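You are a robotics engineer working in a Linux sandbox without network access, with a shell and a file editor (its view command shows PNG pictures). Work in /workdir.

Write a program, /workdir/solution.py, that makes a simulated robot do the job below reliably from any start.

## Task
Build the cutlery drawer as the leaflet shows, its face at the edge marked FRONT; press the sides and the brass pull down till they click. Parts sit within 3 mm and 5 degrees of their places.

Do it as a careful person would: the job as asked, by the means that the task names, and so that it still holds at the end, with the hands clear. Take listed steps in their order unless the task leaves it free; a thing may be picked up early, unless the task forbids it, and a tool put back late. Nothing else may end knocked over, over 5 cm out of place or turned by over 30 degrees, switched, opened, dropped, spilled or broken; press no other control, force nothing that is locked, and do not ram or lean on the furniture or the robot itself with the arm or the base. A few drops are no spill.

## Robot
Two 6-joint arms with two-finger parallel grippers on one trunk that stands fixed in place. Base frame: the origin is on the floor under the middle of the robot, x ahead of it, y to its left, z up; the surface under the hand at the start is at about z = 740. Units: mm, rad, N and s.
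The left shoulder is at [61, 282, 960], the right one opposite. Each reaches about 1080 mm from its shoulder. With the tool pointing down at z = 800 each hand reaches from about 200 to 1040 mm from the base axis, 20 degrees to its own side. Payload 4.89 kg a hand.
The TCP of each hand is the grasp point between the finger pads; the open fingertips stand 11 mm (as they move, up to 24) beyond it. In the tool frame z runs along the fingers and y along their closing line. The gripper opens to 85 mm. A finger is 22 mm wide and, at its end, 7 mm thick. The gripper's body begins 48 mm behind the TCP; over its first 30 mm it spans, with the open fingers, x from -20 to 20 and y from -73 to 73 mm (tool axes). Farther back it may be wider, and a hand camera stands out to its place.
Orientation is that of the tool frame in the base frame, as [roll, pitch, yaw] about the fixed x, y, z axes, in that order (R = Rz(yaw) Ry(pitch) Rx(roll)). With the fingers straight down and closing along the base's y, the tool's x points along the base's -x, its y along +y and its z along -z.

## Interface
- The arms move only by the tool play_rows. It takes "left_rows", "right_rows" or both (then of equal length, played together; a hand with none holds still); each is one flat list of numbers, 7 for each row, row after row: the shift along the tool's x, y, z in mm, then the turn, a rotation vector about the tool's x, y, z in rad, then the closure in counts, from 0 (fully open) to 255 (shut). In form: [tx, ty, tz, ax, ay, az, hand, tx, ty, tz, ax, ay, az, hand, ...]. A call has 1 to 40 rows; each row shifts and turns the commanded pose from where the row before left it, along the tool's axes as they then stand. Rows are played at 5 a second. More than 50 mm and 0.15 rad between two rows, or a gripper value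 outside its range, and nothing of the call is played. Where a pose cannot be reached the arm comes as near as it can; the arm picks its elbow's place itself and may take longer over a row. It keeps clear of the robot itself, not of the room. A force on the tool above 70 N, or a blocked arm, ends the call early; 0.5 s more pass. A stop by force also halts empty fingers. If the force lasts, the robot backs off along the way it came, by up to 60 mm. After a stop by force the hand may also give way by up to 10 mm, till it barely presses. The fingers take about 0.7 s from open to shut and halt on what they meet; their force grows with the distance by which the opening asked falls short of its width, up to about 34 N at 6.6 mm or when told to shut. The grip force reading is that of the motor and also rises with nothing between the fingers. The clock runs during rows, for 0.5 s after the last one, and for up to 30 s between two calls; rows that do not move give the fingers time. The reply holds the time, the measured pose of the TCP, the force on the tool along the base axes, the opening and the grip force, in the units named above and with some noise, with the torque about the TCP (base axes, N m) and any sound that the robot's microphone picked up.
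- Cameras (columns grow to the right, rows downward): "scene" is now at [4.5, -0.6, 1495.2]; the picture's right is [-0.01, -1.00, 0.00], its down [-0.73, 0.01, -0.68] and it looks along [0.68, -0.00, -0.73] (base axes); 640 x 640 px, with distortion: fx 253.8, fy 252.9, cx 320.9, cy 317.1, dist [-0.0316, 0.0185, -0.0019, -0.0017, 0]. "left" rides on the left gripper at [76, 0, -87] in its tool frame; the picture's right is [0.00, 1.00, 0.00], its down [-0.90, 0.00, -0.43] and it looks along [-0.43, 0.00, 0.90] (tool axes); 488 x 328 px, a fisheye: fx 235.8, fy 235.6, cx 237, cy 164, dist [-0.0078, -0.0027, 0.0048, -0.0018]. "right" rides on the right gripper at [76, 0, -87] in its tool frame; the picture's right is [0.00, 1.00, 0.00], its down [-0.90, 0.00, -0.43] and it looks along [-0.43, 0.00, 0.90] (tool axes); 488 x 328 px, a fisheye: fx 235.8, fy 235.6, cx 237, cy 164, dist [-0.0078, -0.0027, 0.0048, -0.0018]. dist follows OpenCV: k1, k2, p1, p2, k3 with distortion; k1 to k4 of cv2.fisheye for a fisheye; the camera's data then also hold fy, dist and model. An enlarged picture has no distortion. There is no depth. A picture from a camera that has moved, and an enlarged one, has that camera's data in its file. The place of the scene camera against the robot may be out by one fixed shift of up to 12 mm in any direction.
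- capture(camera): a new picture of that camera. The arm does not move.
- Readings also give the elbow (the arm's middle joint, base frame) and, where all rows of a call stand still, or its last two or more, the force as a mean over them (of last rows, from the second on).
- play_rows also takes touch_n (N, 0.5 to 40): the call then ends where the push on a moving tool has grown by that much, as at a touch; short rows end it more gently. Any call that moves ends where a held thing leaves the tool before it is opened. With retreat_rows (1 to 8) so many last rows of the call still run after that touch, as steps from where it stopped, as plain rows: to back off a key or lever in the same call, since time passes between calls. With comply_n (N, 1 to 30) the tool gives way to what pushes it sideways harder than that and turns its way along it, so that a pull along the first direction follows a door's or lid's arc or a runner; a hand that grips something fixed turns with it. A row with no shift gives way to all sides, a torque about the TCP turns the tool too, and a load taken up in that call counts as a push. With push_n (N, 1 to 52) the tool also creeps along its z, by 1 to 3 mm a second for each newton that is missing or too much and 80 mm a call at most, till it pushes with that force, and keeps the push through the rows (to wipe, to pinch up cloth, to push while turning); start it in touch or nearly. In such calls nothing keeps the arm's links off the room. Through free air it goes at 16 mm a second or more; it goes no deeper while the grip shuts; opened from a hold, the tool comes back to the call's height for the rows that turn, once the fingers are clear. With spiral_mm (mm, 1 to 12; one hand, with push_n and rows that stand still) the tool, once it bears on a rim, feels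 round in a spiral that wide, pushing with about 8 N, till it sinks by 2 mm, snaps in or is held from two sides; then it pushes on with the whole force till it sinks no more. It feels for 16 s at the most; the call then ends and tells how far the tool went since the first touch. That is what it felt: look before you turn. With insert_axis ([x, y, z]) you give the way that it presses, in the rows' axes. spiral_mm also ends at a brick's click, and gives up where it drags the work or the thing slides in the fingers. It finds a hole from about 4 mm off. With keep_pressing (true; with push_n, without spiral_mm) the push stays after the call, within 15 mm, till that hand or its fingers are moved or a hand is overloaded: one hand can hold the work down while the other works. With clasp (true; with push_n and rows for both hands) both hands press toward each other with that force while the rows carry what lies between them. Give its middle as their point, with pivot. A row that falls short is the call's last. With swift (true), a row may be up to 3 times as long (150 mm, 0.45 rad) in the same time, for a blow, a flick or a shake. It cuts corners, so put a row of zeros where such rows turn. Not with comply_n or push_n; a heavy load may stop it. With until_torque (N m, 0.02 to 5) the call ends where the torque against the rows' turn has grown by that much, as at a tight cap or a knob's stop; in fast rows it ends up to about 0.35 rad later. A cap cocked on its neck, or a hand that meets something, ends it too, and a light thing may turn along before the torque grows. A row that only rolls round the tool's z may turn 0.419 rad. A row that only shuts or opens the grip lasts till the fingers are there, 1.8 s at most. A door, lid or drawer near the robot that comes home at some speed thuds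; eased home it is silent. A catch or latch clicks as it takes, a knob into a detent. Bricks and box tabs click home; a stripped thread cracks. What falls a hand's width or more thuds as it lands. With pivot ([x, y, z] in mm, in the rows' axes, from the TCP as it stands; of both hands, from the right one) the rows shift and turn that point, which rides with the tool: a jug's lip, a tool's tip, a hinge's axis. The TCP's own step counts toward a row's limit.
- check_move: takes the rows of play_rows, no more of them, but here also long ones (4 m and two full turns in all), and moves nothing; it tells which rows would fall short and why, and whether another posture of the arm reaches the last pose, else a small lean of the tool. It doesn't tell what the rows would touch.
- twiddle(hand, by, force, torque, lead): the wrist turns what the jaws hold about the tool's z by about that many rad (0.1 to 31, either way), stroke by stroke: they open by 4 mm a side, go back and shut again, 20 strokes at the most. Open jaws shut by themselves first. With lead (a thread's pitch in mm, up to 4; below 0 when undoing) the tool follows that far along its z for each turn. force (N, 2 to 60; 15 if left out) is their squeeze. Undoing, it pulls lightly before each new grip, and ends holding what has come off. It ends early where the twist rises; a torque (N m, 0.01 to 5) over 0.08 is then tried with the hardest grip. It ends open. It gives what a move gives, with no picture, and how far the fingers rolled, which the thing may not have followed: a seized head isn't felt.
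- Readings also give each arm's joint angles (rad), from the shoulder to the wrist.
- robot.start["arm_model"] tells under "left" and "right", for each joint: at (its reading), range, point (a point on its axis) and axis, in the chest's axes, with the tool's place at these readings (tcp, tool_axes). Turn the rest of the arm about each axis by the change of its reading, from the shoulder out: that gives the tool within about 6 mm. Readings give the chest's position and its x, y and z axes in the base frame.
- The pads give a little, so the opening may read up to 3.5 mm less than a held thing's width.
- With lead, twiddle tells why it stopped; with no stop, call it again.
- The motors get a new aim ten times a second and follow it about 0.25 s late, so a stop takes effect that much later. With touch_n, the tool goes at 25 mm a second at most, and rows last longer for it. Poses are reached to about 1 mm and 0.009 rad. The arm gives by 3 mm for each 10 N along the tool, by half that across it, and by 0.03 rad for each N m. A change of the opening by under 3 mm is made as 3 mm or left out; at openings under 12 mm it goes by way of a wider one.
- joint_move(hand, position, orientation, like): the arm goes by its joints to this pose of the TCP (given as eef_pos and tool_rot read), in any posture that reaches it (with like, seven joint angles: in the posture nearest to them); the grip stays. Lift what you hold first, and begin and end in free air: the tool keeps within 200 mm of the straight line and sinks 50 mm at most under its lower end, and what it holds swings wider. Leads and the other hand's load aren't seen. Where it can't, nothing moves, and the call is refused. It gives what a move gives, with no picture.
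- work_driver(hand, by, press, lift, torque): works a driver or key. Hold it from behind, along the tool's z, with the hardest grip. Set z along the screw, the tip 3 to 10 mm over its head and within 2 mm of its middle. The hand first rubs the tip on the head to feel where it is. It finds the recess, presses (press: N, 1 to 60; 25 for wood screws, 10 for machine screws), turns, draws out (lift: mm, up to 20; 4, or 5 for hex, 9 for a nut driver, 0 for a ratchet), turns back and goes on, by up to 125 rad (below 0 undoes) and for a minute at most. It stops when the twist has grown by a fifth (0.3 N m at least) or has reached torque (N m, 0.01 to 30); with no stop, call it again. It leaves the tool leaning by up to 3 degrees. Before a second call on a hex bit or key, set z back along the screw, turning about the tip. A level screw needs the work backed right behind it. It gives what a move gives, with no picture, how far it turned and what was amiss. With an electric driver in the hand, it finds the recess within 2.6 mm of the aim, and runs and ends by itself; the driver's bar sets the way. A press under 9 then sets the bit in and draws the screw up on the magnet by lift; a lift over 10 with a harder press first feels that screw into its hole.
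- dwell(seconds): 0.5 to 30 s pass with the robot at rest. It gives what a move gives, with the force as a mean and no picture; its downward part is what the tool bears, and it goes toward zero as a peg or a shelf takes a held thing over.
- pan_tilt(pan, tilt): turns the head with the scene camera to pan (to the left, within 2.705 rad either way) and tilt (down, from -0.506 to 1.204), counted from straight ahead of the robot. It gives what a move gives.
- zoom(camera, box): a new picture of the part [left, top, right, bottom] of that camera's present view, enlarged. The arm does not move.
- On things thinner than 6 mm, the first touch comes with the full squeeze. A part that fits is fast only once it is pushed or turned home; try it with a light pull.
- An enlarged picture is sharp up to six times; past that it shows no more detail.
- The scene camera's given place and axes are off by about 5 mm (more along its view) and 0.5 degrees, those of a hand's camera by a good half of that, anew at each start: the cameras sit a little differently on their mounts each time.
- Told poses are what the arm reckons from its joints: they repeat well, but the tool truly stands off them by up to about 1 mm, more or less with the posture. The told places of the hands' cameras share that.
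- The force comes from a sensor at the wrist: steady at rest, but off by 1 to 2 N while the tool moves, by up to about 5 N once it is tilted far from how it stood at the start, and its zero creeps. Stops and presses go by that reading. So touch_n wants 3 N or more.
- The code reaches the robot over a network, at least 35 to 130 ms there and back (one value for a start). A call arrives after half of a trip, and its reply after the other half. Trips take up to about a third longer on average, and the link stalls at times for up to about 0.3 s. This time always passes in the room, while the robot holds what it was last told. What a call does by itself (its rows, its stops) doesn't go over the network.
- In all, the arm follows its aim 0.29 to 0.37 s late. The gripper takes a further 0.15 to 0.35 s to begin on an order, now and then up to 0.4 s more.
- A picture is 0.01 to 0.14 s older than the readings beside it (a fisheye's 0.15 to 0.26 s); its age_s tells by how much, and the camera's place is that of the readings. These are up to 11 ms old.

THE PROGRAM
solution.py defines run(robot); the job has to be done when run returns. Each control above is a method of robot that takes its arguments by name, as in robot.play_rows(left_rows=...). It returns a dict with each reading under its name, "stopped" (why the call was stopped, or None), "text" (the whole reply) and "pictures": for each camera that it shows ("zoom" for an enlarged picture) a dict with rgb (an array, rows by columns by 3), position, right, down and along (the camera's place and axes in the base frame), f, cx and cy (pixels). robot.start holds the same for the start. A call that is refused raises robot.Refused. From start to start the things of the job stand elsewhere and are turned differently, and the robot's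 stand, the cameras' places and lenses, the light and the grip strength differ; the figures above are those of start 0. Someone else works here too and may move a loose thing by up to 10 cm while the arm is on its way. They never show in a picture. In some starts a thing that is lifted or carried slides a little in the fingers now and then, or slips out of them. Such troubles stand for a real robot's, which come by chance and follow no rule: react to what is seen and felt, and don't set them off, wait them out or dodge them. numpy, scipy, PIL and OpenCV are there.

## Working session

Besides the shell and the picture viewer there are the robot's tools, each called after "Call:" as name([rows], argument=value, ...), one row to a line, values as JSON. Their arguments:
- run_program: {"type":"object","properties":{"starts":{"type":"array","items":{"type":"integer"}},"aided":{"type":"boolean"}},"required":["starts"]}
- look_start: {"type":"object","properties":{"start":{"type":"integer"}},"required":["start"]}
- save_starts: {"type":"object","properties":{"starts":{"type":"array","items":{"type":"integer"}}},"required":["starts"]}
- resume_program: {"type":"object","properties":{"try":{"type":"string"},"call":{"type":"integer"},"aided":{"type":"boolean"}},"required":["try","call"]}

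Start 0 reads:
time_s: 0.0
left_eef_pos: [662.0, 291.7, 997.2]
left_tool_rot: [-3.142, 0.0, 3.141]
left_force: [0.0, 0.0, 0.0]
left_moment: [0.0, 0.0, 0.0]
left_gripper_width: 85.2
left_grasp_force: 0.1
left_joint angles: [-0.01, 0.309, 0.0, 1.588, 1.897, 1.571, -0.01]
left_elbow: [189.0, 413.9, 1365.1]
right_eef_pos: [546.1, -231.2, 984.2]
right_tool_rot: [3.138, 0.002, 3.14]
right_force: [0.0, 0.0, 0.0]
right_moment: [0.0, 0.0, 0.0]
right_gripper_width: 85.2
right_grasp_force: 0.1
right_joint angles: [0.11, 0.103, 0.0, 1.88, 1.986, 1.569, 0.112]
right_elbow: [103.1, -407.7, 1382.9]
chest position: [0.0, -0.1, 960.0]
chest axes: [[1.0, -0.0002, 0.0], [0.0002, 1.0, 0.0], [0.0, 0.0, 1.0]]
head pan, tilt: [-0.007, 0.817]
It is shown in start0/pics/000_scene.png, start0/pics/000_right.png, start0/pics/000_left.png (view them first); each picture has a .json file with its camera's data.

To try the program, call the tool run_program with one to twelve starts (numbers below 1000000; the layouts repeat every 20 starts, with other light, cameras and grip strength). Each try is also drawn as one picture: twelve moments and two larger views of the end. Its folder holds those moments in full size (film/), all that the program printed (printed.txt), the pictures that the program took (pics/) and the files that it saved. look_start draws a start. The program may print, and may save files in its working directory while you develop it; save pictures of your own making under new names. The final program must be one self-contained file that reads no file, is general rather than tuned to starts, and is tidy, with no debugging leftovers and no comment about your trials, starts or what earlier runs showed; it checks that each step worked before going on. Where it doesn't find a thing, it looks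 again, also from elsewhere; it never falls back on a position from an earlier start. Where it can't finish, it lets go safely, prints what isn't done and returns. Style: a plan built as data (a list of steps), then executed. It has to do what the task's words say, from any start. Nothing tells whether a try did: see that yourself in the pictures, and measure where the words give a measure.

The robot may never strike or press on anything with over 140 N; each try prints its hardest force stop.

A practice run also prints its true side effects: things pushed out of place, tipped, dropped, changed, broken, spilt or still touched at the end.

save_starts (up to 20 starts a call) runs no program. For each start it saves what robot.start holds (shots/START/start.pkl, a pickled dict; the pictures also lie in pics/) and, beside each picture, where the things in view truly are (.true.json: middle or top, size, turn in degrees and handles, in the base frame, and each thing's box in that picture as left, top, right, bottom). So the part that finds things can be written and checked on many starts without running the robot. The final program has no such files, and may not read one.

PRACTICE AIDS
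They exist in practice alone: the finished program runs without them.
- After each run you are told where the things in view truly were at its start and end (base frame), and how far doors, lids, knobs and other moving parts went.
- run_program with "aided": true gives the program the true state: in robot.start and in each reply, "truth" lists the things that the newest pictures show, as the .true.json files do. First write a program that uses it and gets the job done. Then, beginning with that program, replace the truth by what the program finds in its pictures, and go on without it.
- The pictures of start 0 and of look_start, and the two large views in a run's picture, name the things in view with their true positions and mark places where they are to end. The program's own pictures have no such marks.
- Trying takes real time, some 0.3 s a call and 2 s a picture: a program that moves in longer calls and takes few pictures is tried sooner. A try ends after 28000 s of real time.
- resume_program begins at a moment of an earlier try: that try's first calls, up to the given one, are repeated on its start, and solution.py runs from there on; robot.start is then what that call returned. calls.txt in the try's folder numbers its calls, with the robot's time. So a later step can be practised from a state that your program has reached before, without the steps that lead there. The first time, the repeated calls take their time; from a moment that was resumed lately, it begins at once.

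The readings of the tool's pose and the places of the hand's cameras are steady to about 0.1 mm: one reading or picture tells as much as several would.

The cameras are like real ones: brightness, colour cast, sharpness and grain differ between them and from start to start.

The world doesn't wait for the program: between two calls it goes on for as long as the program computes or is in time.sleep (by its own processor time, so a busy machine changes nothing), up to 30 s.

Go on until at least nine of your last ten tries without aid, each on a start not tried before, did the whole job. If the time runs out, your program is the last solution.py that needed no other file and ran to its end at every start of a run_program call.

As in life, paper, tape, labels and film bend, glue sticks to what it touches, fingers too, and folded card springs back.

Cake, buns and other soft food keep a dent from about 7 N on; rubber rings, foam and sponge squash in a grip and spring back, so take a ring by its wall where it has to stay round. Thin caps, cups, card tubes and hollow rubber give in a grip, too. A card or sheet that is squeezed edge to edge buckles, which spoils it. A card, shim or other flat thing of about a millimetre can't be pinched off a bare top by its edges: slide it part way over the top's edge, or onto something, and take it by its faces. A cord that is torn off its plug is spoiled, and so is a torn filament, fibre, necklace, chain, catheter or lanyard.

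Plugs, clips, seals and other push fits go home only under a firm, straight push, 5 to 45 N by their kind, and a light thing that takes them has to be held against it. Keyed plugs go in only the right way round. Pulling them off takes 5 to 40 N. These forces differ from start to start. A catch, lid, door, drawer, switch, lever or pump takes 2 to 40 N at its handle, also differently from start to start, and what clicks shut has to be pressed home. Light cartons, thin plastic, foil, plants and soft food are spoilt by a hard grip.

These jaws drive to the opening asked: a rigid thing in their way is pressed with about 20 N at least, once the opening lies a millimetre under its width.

```bash
cd /workdir; ls -laR . | head -50; cat start0/pics/*.json; nproc; free -g; python3 -c "import cv2, scipy, numpy; print(cv2.__version__, scipy.__version__, numpy.__version__)"
```

```text
.:
total 16
drwxr-xr-x  4 agent agent 4096 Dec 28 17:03 .
drwxr-xr-x 22 root  root  4096 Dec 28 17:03 ..
drwxr-xr-x  2 agent agent 4096 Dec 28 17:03 pics
drwxr-xr-x  3 agent agent 4096 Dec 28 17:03 start0

./pics:
total 8
drwxr-xr-x 2 agent agent 4096 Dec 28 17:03 .
drwxr-xr-x 4 agent agent 4096 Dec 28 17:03 ..

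./start0:
total 12
drwxr-xr-x 3 agent agent 4096 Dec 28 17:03 .
drwxr-xr-x 4 agent agent 4096 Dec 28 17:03 ..
drwxr-xr-x 2 agent agent 4096 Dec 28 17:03 pics

./start0/pics:
total 1028
drwxr-xr-x 2 agent agent   4096 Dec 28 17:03 .
drwxr-xr-x 3 agent agent   4096 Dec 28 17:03 ..
-rw-r--r-- 1 agent agent    271 Jan  1  1970 000_left.json
-rw-r--r-- 1 agent agent 233036 Jan  1  1970 000_left.png
-rw-r--r-- 1 agent agent    272 Jan  1  1970 000_right.json
-rw-r--r-- 1 agent agent 223444 Jan  1  1970 000_right.png
-rw-r--r-- 1 agent agent    268 Jan  1  1970 000_scene.json
-rw-r--r-- 1 agent agent 571305 Jan  1  1970 000_scene.png
{"position": [586.3, 291.8, 1084.0], "right": [0.0009, 1.0, -0.0016], "down": [0.9024, -0.0001, 0.431], "along": [0.431, -0.0019, -0.9024], "f": 235.8, "cx": 237.0, "cy": 164.0, "fy": 235.6, "dist": [-0.0078, -0.0027, 0.0048, -0.0018], "model": "fisheye", "age_s": 0.181}{"position": [470.0, -231.5, 1070.1], "right": [0.002, 1.0, 0.0008], "down": [0.9012, -0.0021, 0.4335], "along": [0.4335, -0.0001, -0.9012], "f": 235.8, "cx": 237.0, "cy": 164.0, "fy": 235.6, "dist": [-0.0078, -0.0027, 0.0048, -0.0018], "model": "fisheye", "age_s": 0.189}{"position": [4.5, -0.6, 1495.2], "right": [-0.0068, -1.0, 0.0], "down": [-0.729, 0.005, -0.6845], "along": [0.6845, -0.0047, -0.729], "f": 253.8, "cx": 320.9, "cy": 317.1, "fy": 252.9, "dist": [-0.0316, 0.0185, -0.0019, -0.0017, 0], "model": "radial", "age_s": 0.035}2
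               total        used        free      shared  buff/cache   available
Mem:               3           0           3           0           0           3
Swap:              0           0           0
4.12.0 1.16.1 2.3.5
```

View /workdir/start0/pics/000_scene.png

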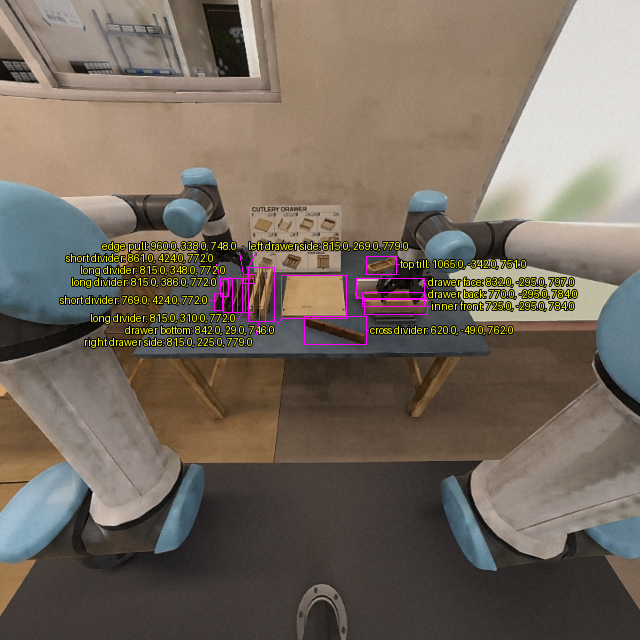

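View /workdir/start0/pics/000_right.png

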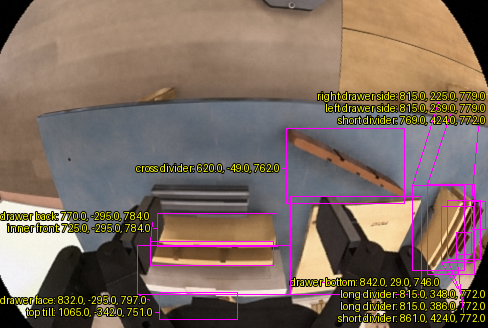

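View /workdir/start0/pics/000_left.png

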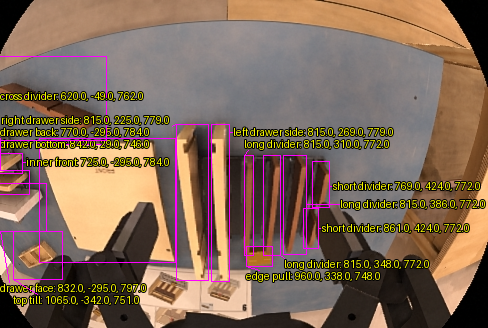

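Call:
save_starts(starts=[0,1,2,3,4,5,6,7,8,9,10,11,12,13,14,15,16,17,18,19])

```text
shots/0: start.pkl, pics/000_scene.true.json, pics/000_right.true.json, pics/000_left.true.json
shots/1: start.pkl, pics/000_scene.true.json, pics/000_right.true.json, pics/000_left.true.json
shots/2: start.pkl, pics/000_scene.true.json, pics/000_right.true.json, pics/000_left.true.json
shots/3: start.pkl, pics/000_scene.true.json, pics/000_right.true.json, pics/000_left.true.json
shots/4: start.pkl, pics/000_scene.true.json, pics/000_right.true.json, pics/000_left.true.json
shots/5: start.pkl, pics/000_scene.true.json, pics/000_right.true.json, pics/000_left.true.json
shots/6: start.pkl, pics/000_scene.true.json, pics/000_right.true.json, pics/000_left.true.json
shots/7: start.pkl, pics/000_scene.true.json, pics/000_right.true.json, pics/000_left.true.json
shots/8: start.pkl, pics/000_scene.true.json, pics/000_right.true.json, pics/000_left.true.json
shots/9: start.pkl, pics/000_scene.true.json, pics/000_right.true.json, pics/000_left.true.json
shots/10: start.pkl, pics/000_scene.true.json, pics/000_right.true.json, pics/000_left.true.json
shots/11: start.pkl, pics/000_scene.true.json, pics/000_right.true.json, pics/000_left.true.json
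shots/12: start.pkl, pics/000_scene.true.json, pics/000_right.true.json, pics/000_left.true.json
shots/13: start.pkl, pics/000_scene.true.json, pics/000_right.true.json, pics/000_left.true.json
shots/14: start.pkl, pics/000_scene.true.json, pics/000_right.true.json, pics/000_left.true.json
shots/15: start.pkl, pics/000_scene.true.json, pics/000_right.true.json, pics/000_left.true.json
shots/16: start.pkl, pics/000_scene.true.json, pics/000_right.true.json, pics/000_left.true.json
shots/17: start.pkl, pics/000_scene.true.json, pics/000_right.true.json, pics/000_left.true.json
shots/18: start.pkl, pics/000_scene.true.json, pics/000_right.true.json, pics/000_left.true.json
shots/19: start.pkl, pics/000_scene.true.json, pics/000_right.true.json, pics/000_left.true.json
```

```bash
cd /workdir; cat > solution.py <<'EOF'
def run(robot):
    print(robot.start.keys())
    print(robot.start['text'])
    r = robot.zoom(camera='scene', box=[240,190,350,300])
    print(r.keys()); print(r['text'])
    r = robot.zoom(camera='scene', box=[245,200,345,275])
    r = robot.zoom(camera='scene', box=[200,230,310,340])
    r = robot.zoom(camera='scene', box=[265,250,375,360])
    r = robot.zoom(camera='scene', box=[340,230,450,340])
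    r = robot.zoom(camera='left', box=[140,100,360,300])
    r = robot.zoom(camera='right', box=[120,150,320,328])
    for k,v in r.items():
        if k!='pictures': print(k, v)
    print({k:(v if k!='rgb' else v.shape) for k,v in r['pictures']['zoom'].items()})
EOF
ls -R shots | head -30
```

```text
shots:
0
1
10
11
12
13
14
15
16
17
18
19
2
3
4
5
6
7
8
9

shots/0:
pics
start.pkl

shots/0/pics:
000_left.json
000_left.png
000_left.true.json
```

Call:
run_program(starts=[0], aided=true)

```text
start 0: the program ran to its end; ended at 1 s after 7 calls; force stops 0; side effects: none; picture: runs/002_start0/film.png
truly, at the start (base frame, mm): drawer bottom middle [842.0, 29.0, 746.0], turned -90.0 degrees; inner front middle [725.0, -295.0, 784.0], turned -90.0 degrees; drawer back middle [770.0, -295.0, 784.0], turned -90.0 degrees; cross divider middle [620.0, -49.0, 762.0], turned 67.0 degrees; long divider middle [815.0, 310.0, 772.0], turned 0.0 degrees; long divider middle [815.0, 348.0, 772.0], turned 0.0 degrees; long divider middle [815.0, 386.0, 772.0], turned 0.0 degrees; short divider middle [769.0, 424.0, 772.0], turned 0.0 degrees; short divider middle [861.0, 424.0, 772.0], turned 0.0 degrees; drawer face middle [832.0, -295.0, 797.0], turned -90.0 degrees; top till middle [1065.0, -342.0, 751.0], turned -63.0 degrees; left drawer side middle [815.0, 269.0, 779.0], turned -90.0 degrees; right drawer side middle [815.0, 225.0, 779.0], turned -90.0 degrees; edge pull middle [960.0, 338.0, 748.0], turned 96.0 degrees
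truly, at the end (base frame, mm): drawer bottom middle [842.0, 29.0, 746.0], turned -90.0 degrees; inner front middle [725.0, -295.0, 784.0], turned -90.0 degrees; drawer back middle [770.0, -295.0, 784.0], turned -90.0 degrees; cross divider middle [620.0, -49.0, 762.0], turned 67.0 degrees; long divider middle [815.0, 310.0, 772.0], turned 0.0 degrees; long divider middle [815.0, 348.0, 772.0], turned 0.0 degrees; long divider middle [815.0, 386.0, 772.0], turned 0.0 degrees; short divider middle [769.0, 424.0, 772.0], turned 0.0 degrees; short divider middle [861.0, 424.0, 772.0], turned 0.0 degrees; drawer face middle [832.0, -295.0, 797.0], turned -90.0 degrees; top till middle [1065.0, -342.0, 751.0], turned -63.0 degrees; left drawer side middle [815.0, 269.0, 779.0], turned -90.0 degrees; right drawer side middle [815.0, 225.0, 779.0], turned -90.0 degrees; edge pull middle [960.0, 338.0, 748.0], turned 96.0 degrees
['stopped', 'text', '5.76 times; it has an f, cx and cy of its own', 'truth', 'pictures'])
5.76 times; it has an f, cx and cy of its own
stopped None
text 1.84 times; it has an f, cx and cy of its own
1.84 times; it has an f, cx and cy of its own 
truth [{'name': 'drawer bottom', 'centre': [842.0, 29.0, 746.0], 'size': [260.0, 270.0, 12.0], 'yaw': -90.0, 'tilt': 0, 'foot_top_z': [740.0, 752.0]}, {'name': 'inner front', 'centre': [725.0, -295.0, 784.0], 'size': [241.0, 12.0, 68.0], 'yaw': -90.0, 'tilt': 0, 'foot_top_z': [750.0, 818.0]}, {'name': 'drawer back', 'centre': [770.0, -295.0, 784.0], 'size': [241.0, 12.0, 68.0], 'yaw': -90.0, 'tilt': 0, 'foot_top_z': [750.0, 818.0]}, {'name': 'cross divider', 'centre': [620.0, -49.0, 762.0], 'size': [241.0, 12.0, 45.0], 'yaw': 67.0, 'tilt': 0, 'foot_top_z': [740.0, 785.0]}, {'name': 'long divider', 'centre':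 [815.0, 310.0, 772.0], 'size': [176.0, 8.0, 45.0], 'yaw': 0.0, 'tilt': 0, 'foot_top_z': [750.0, 795.0]}, {'name': 'long divider', 'centre': [815.0, 348.0, 772.0], 'size': [176.0, 8.0, 45.0], 'yaw': 0.0, 'tilt': 0, 'foot_top_z': [750.0, 795.0]}, {'name': 'long divider', 'centre': [815.0, 386.0, 772.0], 'size': [176.0, 8.0, 45.0], 'yaw': 0.0, 'tilt': 0, 'foot_top_z': [750.0, 795.0]}, {'name': 'short divider', 'centre': [769.0, 424.0, 772.0], 'size': [60.0, 8.0, 45.0], 'yaw': 0.0, 'tilt': 0, 'foot_top_z': [750.0, 795.0]}, {'name': 'short divider', 'centre': [861.0, 424.0, 772.0], 'size': [60.0, 8.0, 45.0], 'yaw': 0.0, 'tilt': 0, 'foot_top_z': [750.0, 795.0]}, {'name': 'drawer face', 'centre': [832.0, -295.0, 797.0], 'size': [290.0, 42.0, 95.0], 'yaw': -90.0, 'tilt': 0, 'foot_top_z': [750.0, 845.0]}, {'name': 'top till', 'centre': [1065.0, -342.0, 751.0], 'size': [228.0, 56.0, 22.0], 'yaw': -63.0, 'tilt': 0, 'foot_top_z': [740.0, 762.0]}, {'name': 'left drawer side', 'centre': [815.0, 269.0, 779.0], 'size': [14.0, 270.0, 77.0], 'yaw': -90.0, 'tilt': 0, 'foot_top_z': [741.0, 818.0]}, {'name': 'right drawer side', 'centre': [815.0, 225.0, 779.0], 'size': [14.0, 270.0, 77.0], 'yaw': -90.0, 'tilt': 0, 'foot_top_z': [741.0, 818.0]}, {'name': 'edge pull', 'centre': [960.0, 338.0, 748.0], 'size': [50.0, 42.0, 16.0], 'yaw': 96.0, 'tilt': 0, 'foot_top_z': [740.0, 756.0]}]
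{'position': array([ 470. , -231.4, 1070.1]), 'right': array([1.8e-03, 1.0e+00, 8.0e-04]), 'down': array([ 0.9012, -0.0019,  0.4335]), 'along': array([ 0.4335, -0.    , -0.9012]), 'f': 434.1, 'cx': 292.4, 'cy': 52.7, 'age_s': 0.179, 'rgb': (488, 488, 3)}
```

```bash
cd /workdir; cat shots/0/pics/000_scene.true.json; python3 -c "
import pickle
d=pickle.load(open('shots/0/start.pkl','rb'))
for k,v in d.items():
    if k!='pictures': print(k,v)
"
```

```text
{"time_s": 0.0, "things": [{"name": "drawer bottom", "centre": [842.0, 29.0, 746.0], "size": [260.0, 270.0, 12.0], "yaw": -90.0, "tilt": 0, "foot_top_z": [740.0, 752.0], "box": [281, 275, 346, 318]}, {"name": "inner front", "centre": [725.0, -295.0, 784.0], "size": [241.0, 12.0, 68.0], "yaw": -90.0, "tilt": 0, "foot_top_z": [750.0, 818.0], "box": [364, 299, 427, 314]}, {"name": "drawer back", "centre": [770.0, -295.0, 784.0], "size": [241.0, 12.0, 68.0], "yaw": -90.0, "tilt": 0, "foot_top_z": [750.0, 818.0], "box": [362, 292, 424, 306]}, {"name": "cross divider", "centre": [620.0, -49.0, 762.0], "size": [241.0, 12.0, 45.0], "yaw": 67.0, "tilt": 0, "foot_top_z": [740.0, 785.0], "box": [304, 316, 366, 344]}, {"name": "long divider", "centre": [815.0, 310.0, 772.0], "size": [176.0, 8.0, 45.0], "yaw": 0.0, "tilt": 0, "foot_top_z": [750.0, 795.0], "box": [242, 278, 253, 312]}, {"name": "long divider", "centre": [815.0, 348.0, 772.0], "size": [176.0, 8.0, 45.0], "yaw": 0.0, "tilt": 0, "foot_top_z": [750.0, 795.0], "box": [232, 278, 245, 312]}, {"name": "long divider", "centre": [815.0, 386.0, 772.0], "size": [176.0, 8.0, 45.0], "yaw": 0.0, "tilt": 0, "foot_top_z": [750.0, 795.0], "box": [223, 278, 237, 312]}, {"name": "short divider", "centre": [769.0, 424.0, 772.0], "size": [60.0, 8.0, 45.0], "yaw": 0.0, "tilt": 0, "foot_top_z":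 [750.0, 795.0], "box": [214, 293, 222, 310]}, {"name": "short divider", "centre": [861.0, 424.0, 772.0], "size": [60.0, 8.0, 45.0], "yaw": 0.0, "tilt": 0, "foot_top_z": [750.0, 795.0], "box": [220, 279, 228, 296]}, {"name": "drawer face", "centre": [832.0, -295.0, 797.0], "size": [290.0, 42.0, 95.0], "yaw": -90.0, "tilt": 0, "foot_top_z": [750.0, 845.0], "box": [356, 278, 424, 298]}, {"name": "top till", "centre": [1065.0, -342.0, 751.0], "size": [228.0, 56.0, 22.0], "yaw": -63.0, "tilt": 0, "foot_top_z": [740.0, 762.0], "box": [366, 256, 396, 274]}, {"name": "left drawer side", "centre": [815.0, 269.0, 779.0], "size": [14.0, 270.0, 77.0], "yaw": -90.0, "tilt": 0, "foot_top_z": [741.0, 818.0], "box": [248, 267, 265, 321]}, {"name": "right drawer side", "centre": [815.0, 225.0, 779.0], "size": [14.0, 270.0, 77.0], "yaw": -90.0, "tilt": 0, "foot_top_z": [741.0, 818.0], "box": [259, 267, 274, 321]}, {"name": "edge pull", "centre": [960.0, 338.0, 748.0], "size": [50.0, 42.0, 16.0], "yaw": 96.0, "tilt": 0, "foot_top_z": [740.0, 756.0], "box": [243, 274, 255, 283]}]}stopped None
text time_s: 0.0
left_eef_pos: [662.0, 291.7, 997.2]
left_tool_rot: [-3.142, 0.0, 3.141]
left_force: [0.0, 0.0, 0.0]
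left_moment: [0.0, 0.0, 0.0]
left_gripper_width: 85.2
left_grasp_force: 0.1
left_joint angles: [-0.01, 0.309, 0.0, 1.588, 1.897, 1.571, -0.01]
left_elbow: [189.0, 413.9, 1365.1]
right_eef_pos: [546.1, -231.2, 984.2]
right_tool_rot: [3.138, 0.002, 3.14]
right_force: [0.0, 0.0, 0.0]
right_moment: [0.0, 0.0, 0.0]
right_gripper_width: 85.2
right_grasp_force: 0.1
right_joint angles: [0.11, 0.103, 0.0, 1.88, 1.986, 1.569, 0.112]
right_elbow: [103.1, -407.7, 1382.9]
chest position: [0.0, -0.1, 960.0]
chest axes: [[1.0, -0.0002, 0.0], [0.0002, 1.0, 0.0], [0.0, 0.0, 1.0]]
head pan, tilt: [-0.007, 0.817]
time_s 0.0
left_eef_pos [662.0, 291.7, 997.2]
left_tool_rot [-3.142, 0.0, 3.141]
left_force [0.0, 0.0, 0.0]
left_moment [0.0, 0.0, 0.0]
left_gripper_width 85.2
left_grasp_force 0.1
left_joint angles [-0.01, 0.309, 0.0, 1.588, 1.897, 1.571, -0.01]
left_elbow [189.0, 413.9, 1365.1]
right_eef_pos [546.1, -231.2, 984.2]
right_tool_rot [3.138, 0.002, 3.14]
right_force [0.0, 0.0, 0.0]
right_moment [0.0, 0.0, 0.0]
right_gripper_width 85.2
right_grasp_force 0.1
right_joint angles [0.11, 0.103, 0.0, 1.88, 1.986, 1.569, 0.112]
right_elbow [103.1, -407.7, 1382.9]
chest position [0.0, -0.1, 960.0]
chest axes [[1.0, -0.0002, 0.0], [0.0002, 1.0, 0.0], [0.0, 0.0, 1.0]]
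head pan, tilt [-0.007, 0.817]
arm_model {'left': {'at': [-0.00977, 0.30892, 0.0, 1.5879, 1.89665, 1.5708, -0.0103], 'range': [[-2.96706, 2.96706], [-1.65806, 1.95477], [0.0, 0.0], [0.03491, 2.86234], [-1.15192, 4.76475], [-2.96706, 2.96706], [-3.05433, 3.05433]], 'point': [[60.0, 420.0, 0.0], [61.3, 282.0, 0.0], [61.3, 282.0, 0.0], [189.2, 414.3, 404.9], [560.6, 417.9, 279.4], [561.8, 290.9, 279.4], [661.8, 291.8, 179.4]], 'axis': [[0.0, 0.0, -1.0], [-0.0097, 1.0, 0.0], [0.0, 0.0, 0.0], [-0.0097, 1.0, 0.0], [0.0097, -1.0, 0.0], [1.0, 0.0097, 0.0], [0.0, -0.0001, 1.0]], 'slides': [False, False, False, False, False, False, False], 'tcp': [661.8, 291.8, 37.3], 'tool_axes': [[-1.0, 0.0007, 0.0], [0.0007, 1.0, 0.0001], [0.0, 0.0001, -1.0]]}, 'right': {'at': [0.10961, 0.10315, 0.0, 1.87937, 1.98531, 1.56835, 0.11118], 'range': [[-2.96706, 2.96706], [-1.65806, 1.95477], [0.0, 0.0], [0.03491, 2.86234], [-1.15192, 4.76475], [-2.96706, 2.96706], [-3.05433, 3.05433]], 'point': [[60.0, -420.0, 0.0], [44.9, -282.8, 0.0], [44.9, -282.8, 0.0], [102.8, -408.3, 422.7], [459.8, -368.9, 265.9], [445.9, -242.7, 265.9], [545.6, -231.5, 166.2]], 'axis': [[0.0, 0.0, 1.0], [-0.1095, 0.994, 0.0], [0.0, 0.0, 0.0], [-0.1095, 0.994, 0.0], [0.1095, -0.994, 0.0], [-0.994, -0.1095, -0.0029], [0.0026, 0.0027, -1.0]], 'slides': [False, False, False, False, False, False, False], 'tcp': [546.0, -231.1, 24.1], 'tool_axes': [[-1.0, 0.0016, -0.0026], [0.0016, 1.0, 0.0027], [0.0026, 0.0027, -1.0]]}}
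```

```bash
cd /workdir; ls -R runs | head -60; cat runs/002_start0/calls.txt
```

```text
runs:
002_start0

runs/002_start0:
calls.txt
film
film.png
pics
printed.txt
solution.py

runs/002_start0/film:
00_0s.png
01_0s.png
02_0s.png
03_0s.png
04_0s.png
05_0s.png
06_1s.png
07_1s.png
08_1s.png
09_1s.png
10_1s.png
11_1s.png

runs/002_start0/pics:
000_left.json
000_left.png
000_right.json
000_right.png
000_scene.json
000_scene.png
001_zoom.json
001_zoom.png
002_zoom.json
002_zoom.png
003_zoom.json
003_zoom.png
004_zoom.json
004_zoom.png
005_zoom.json
005_zoom.png
006_zoom.json
006_zoom.png
007_zoom.json
007_zoom.png
1 0.1 s zoom
2 0.2 s zoom
3 0.4 s zoom
4 0.6 s zoom
5 0.7 s zoom
6 0.9 s zoom
7 1.0 s zoom
```

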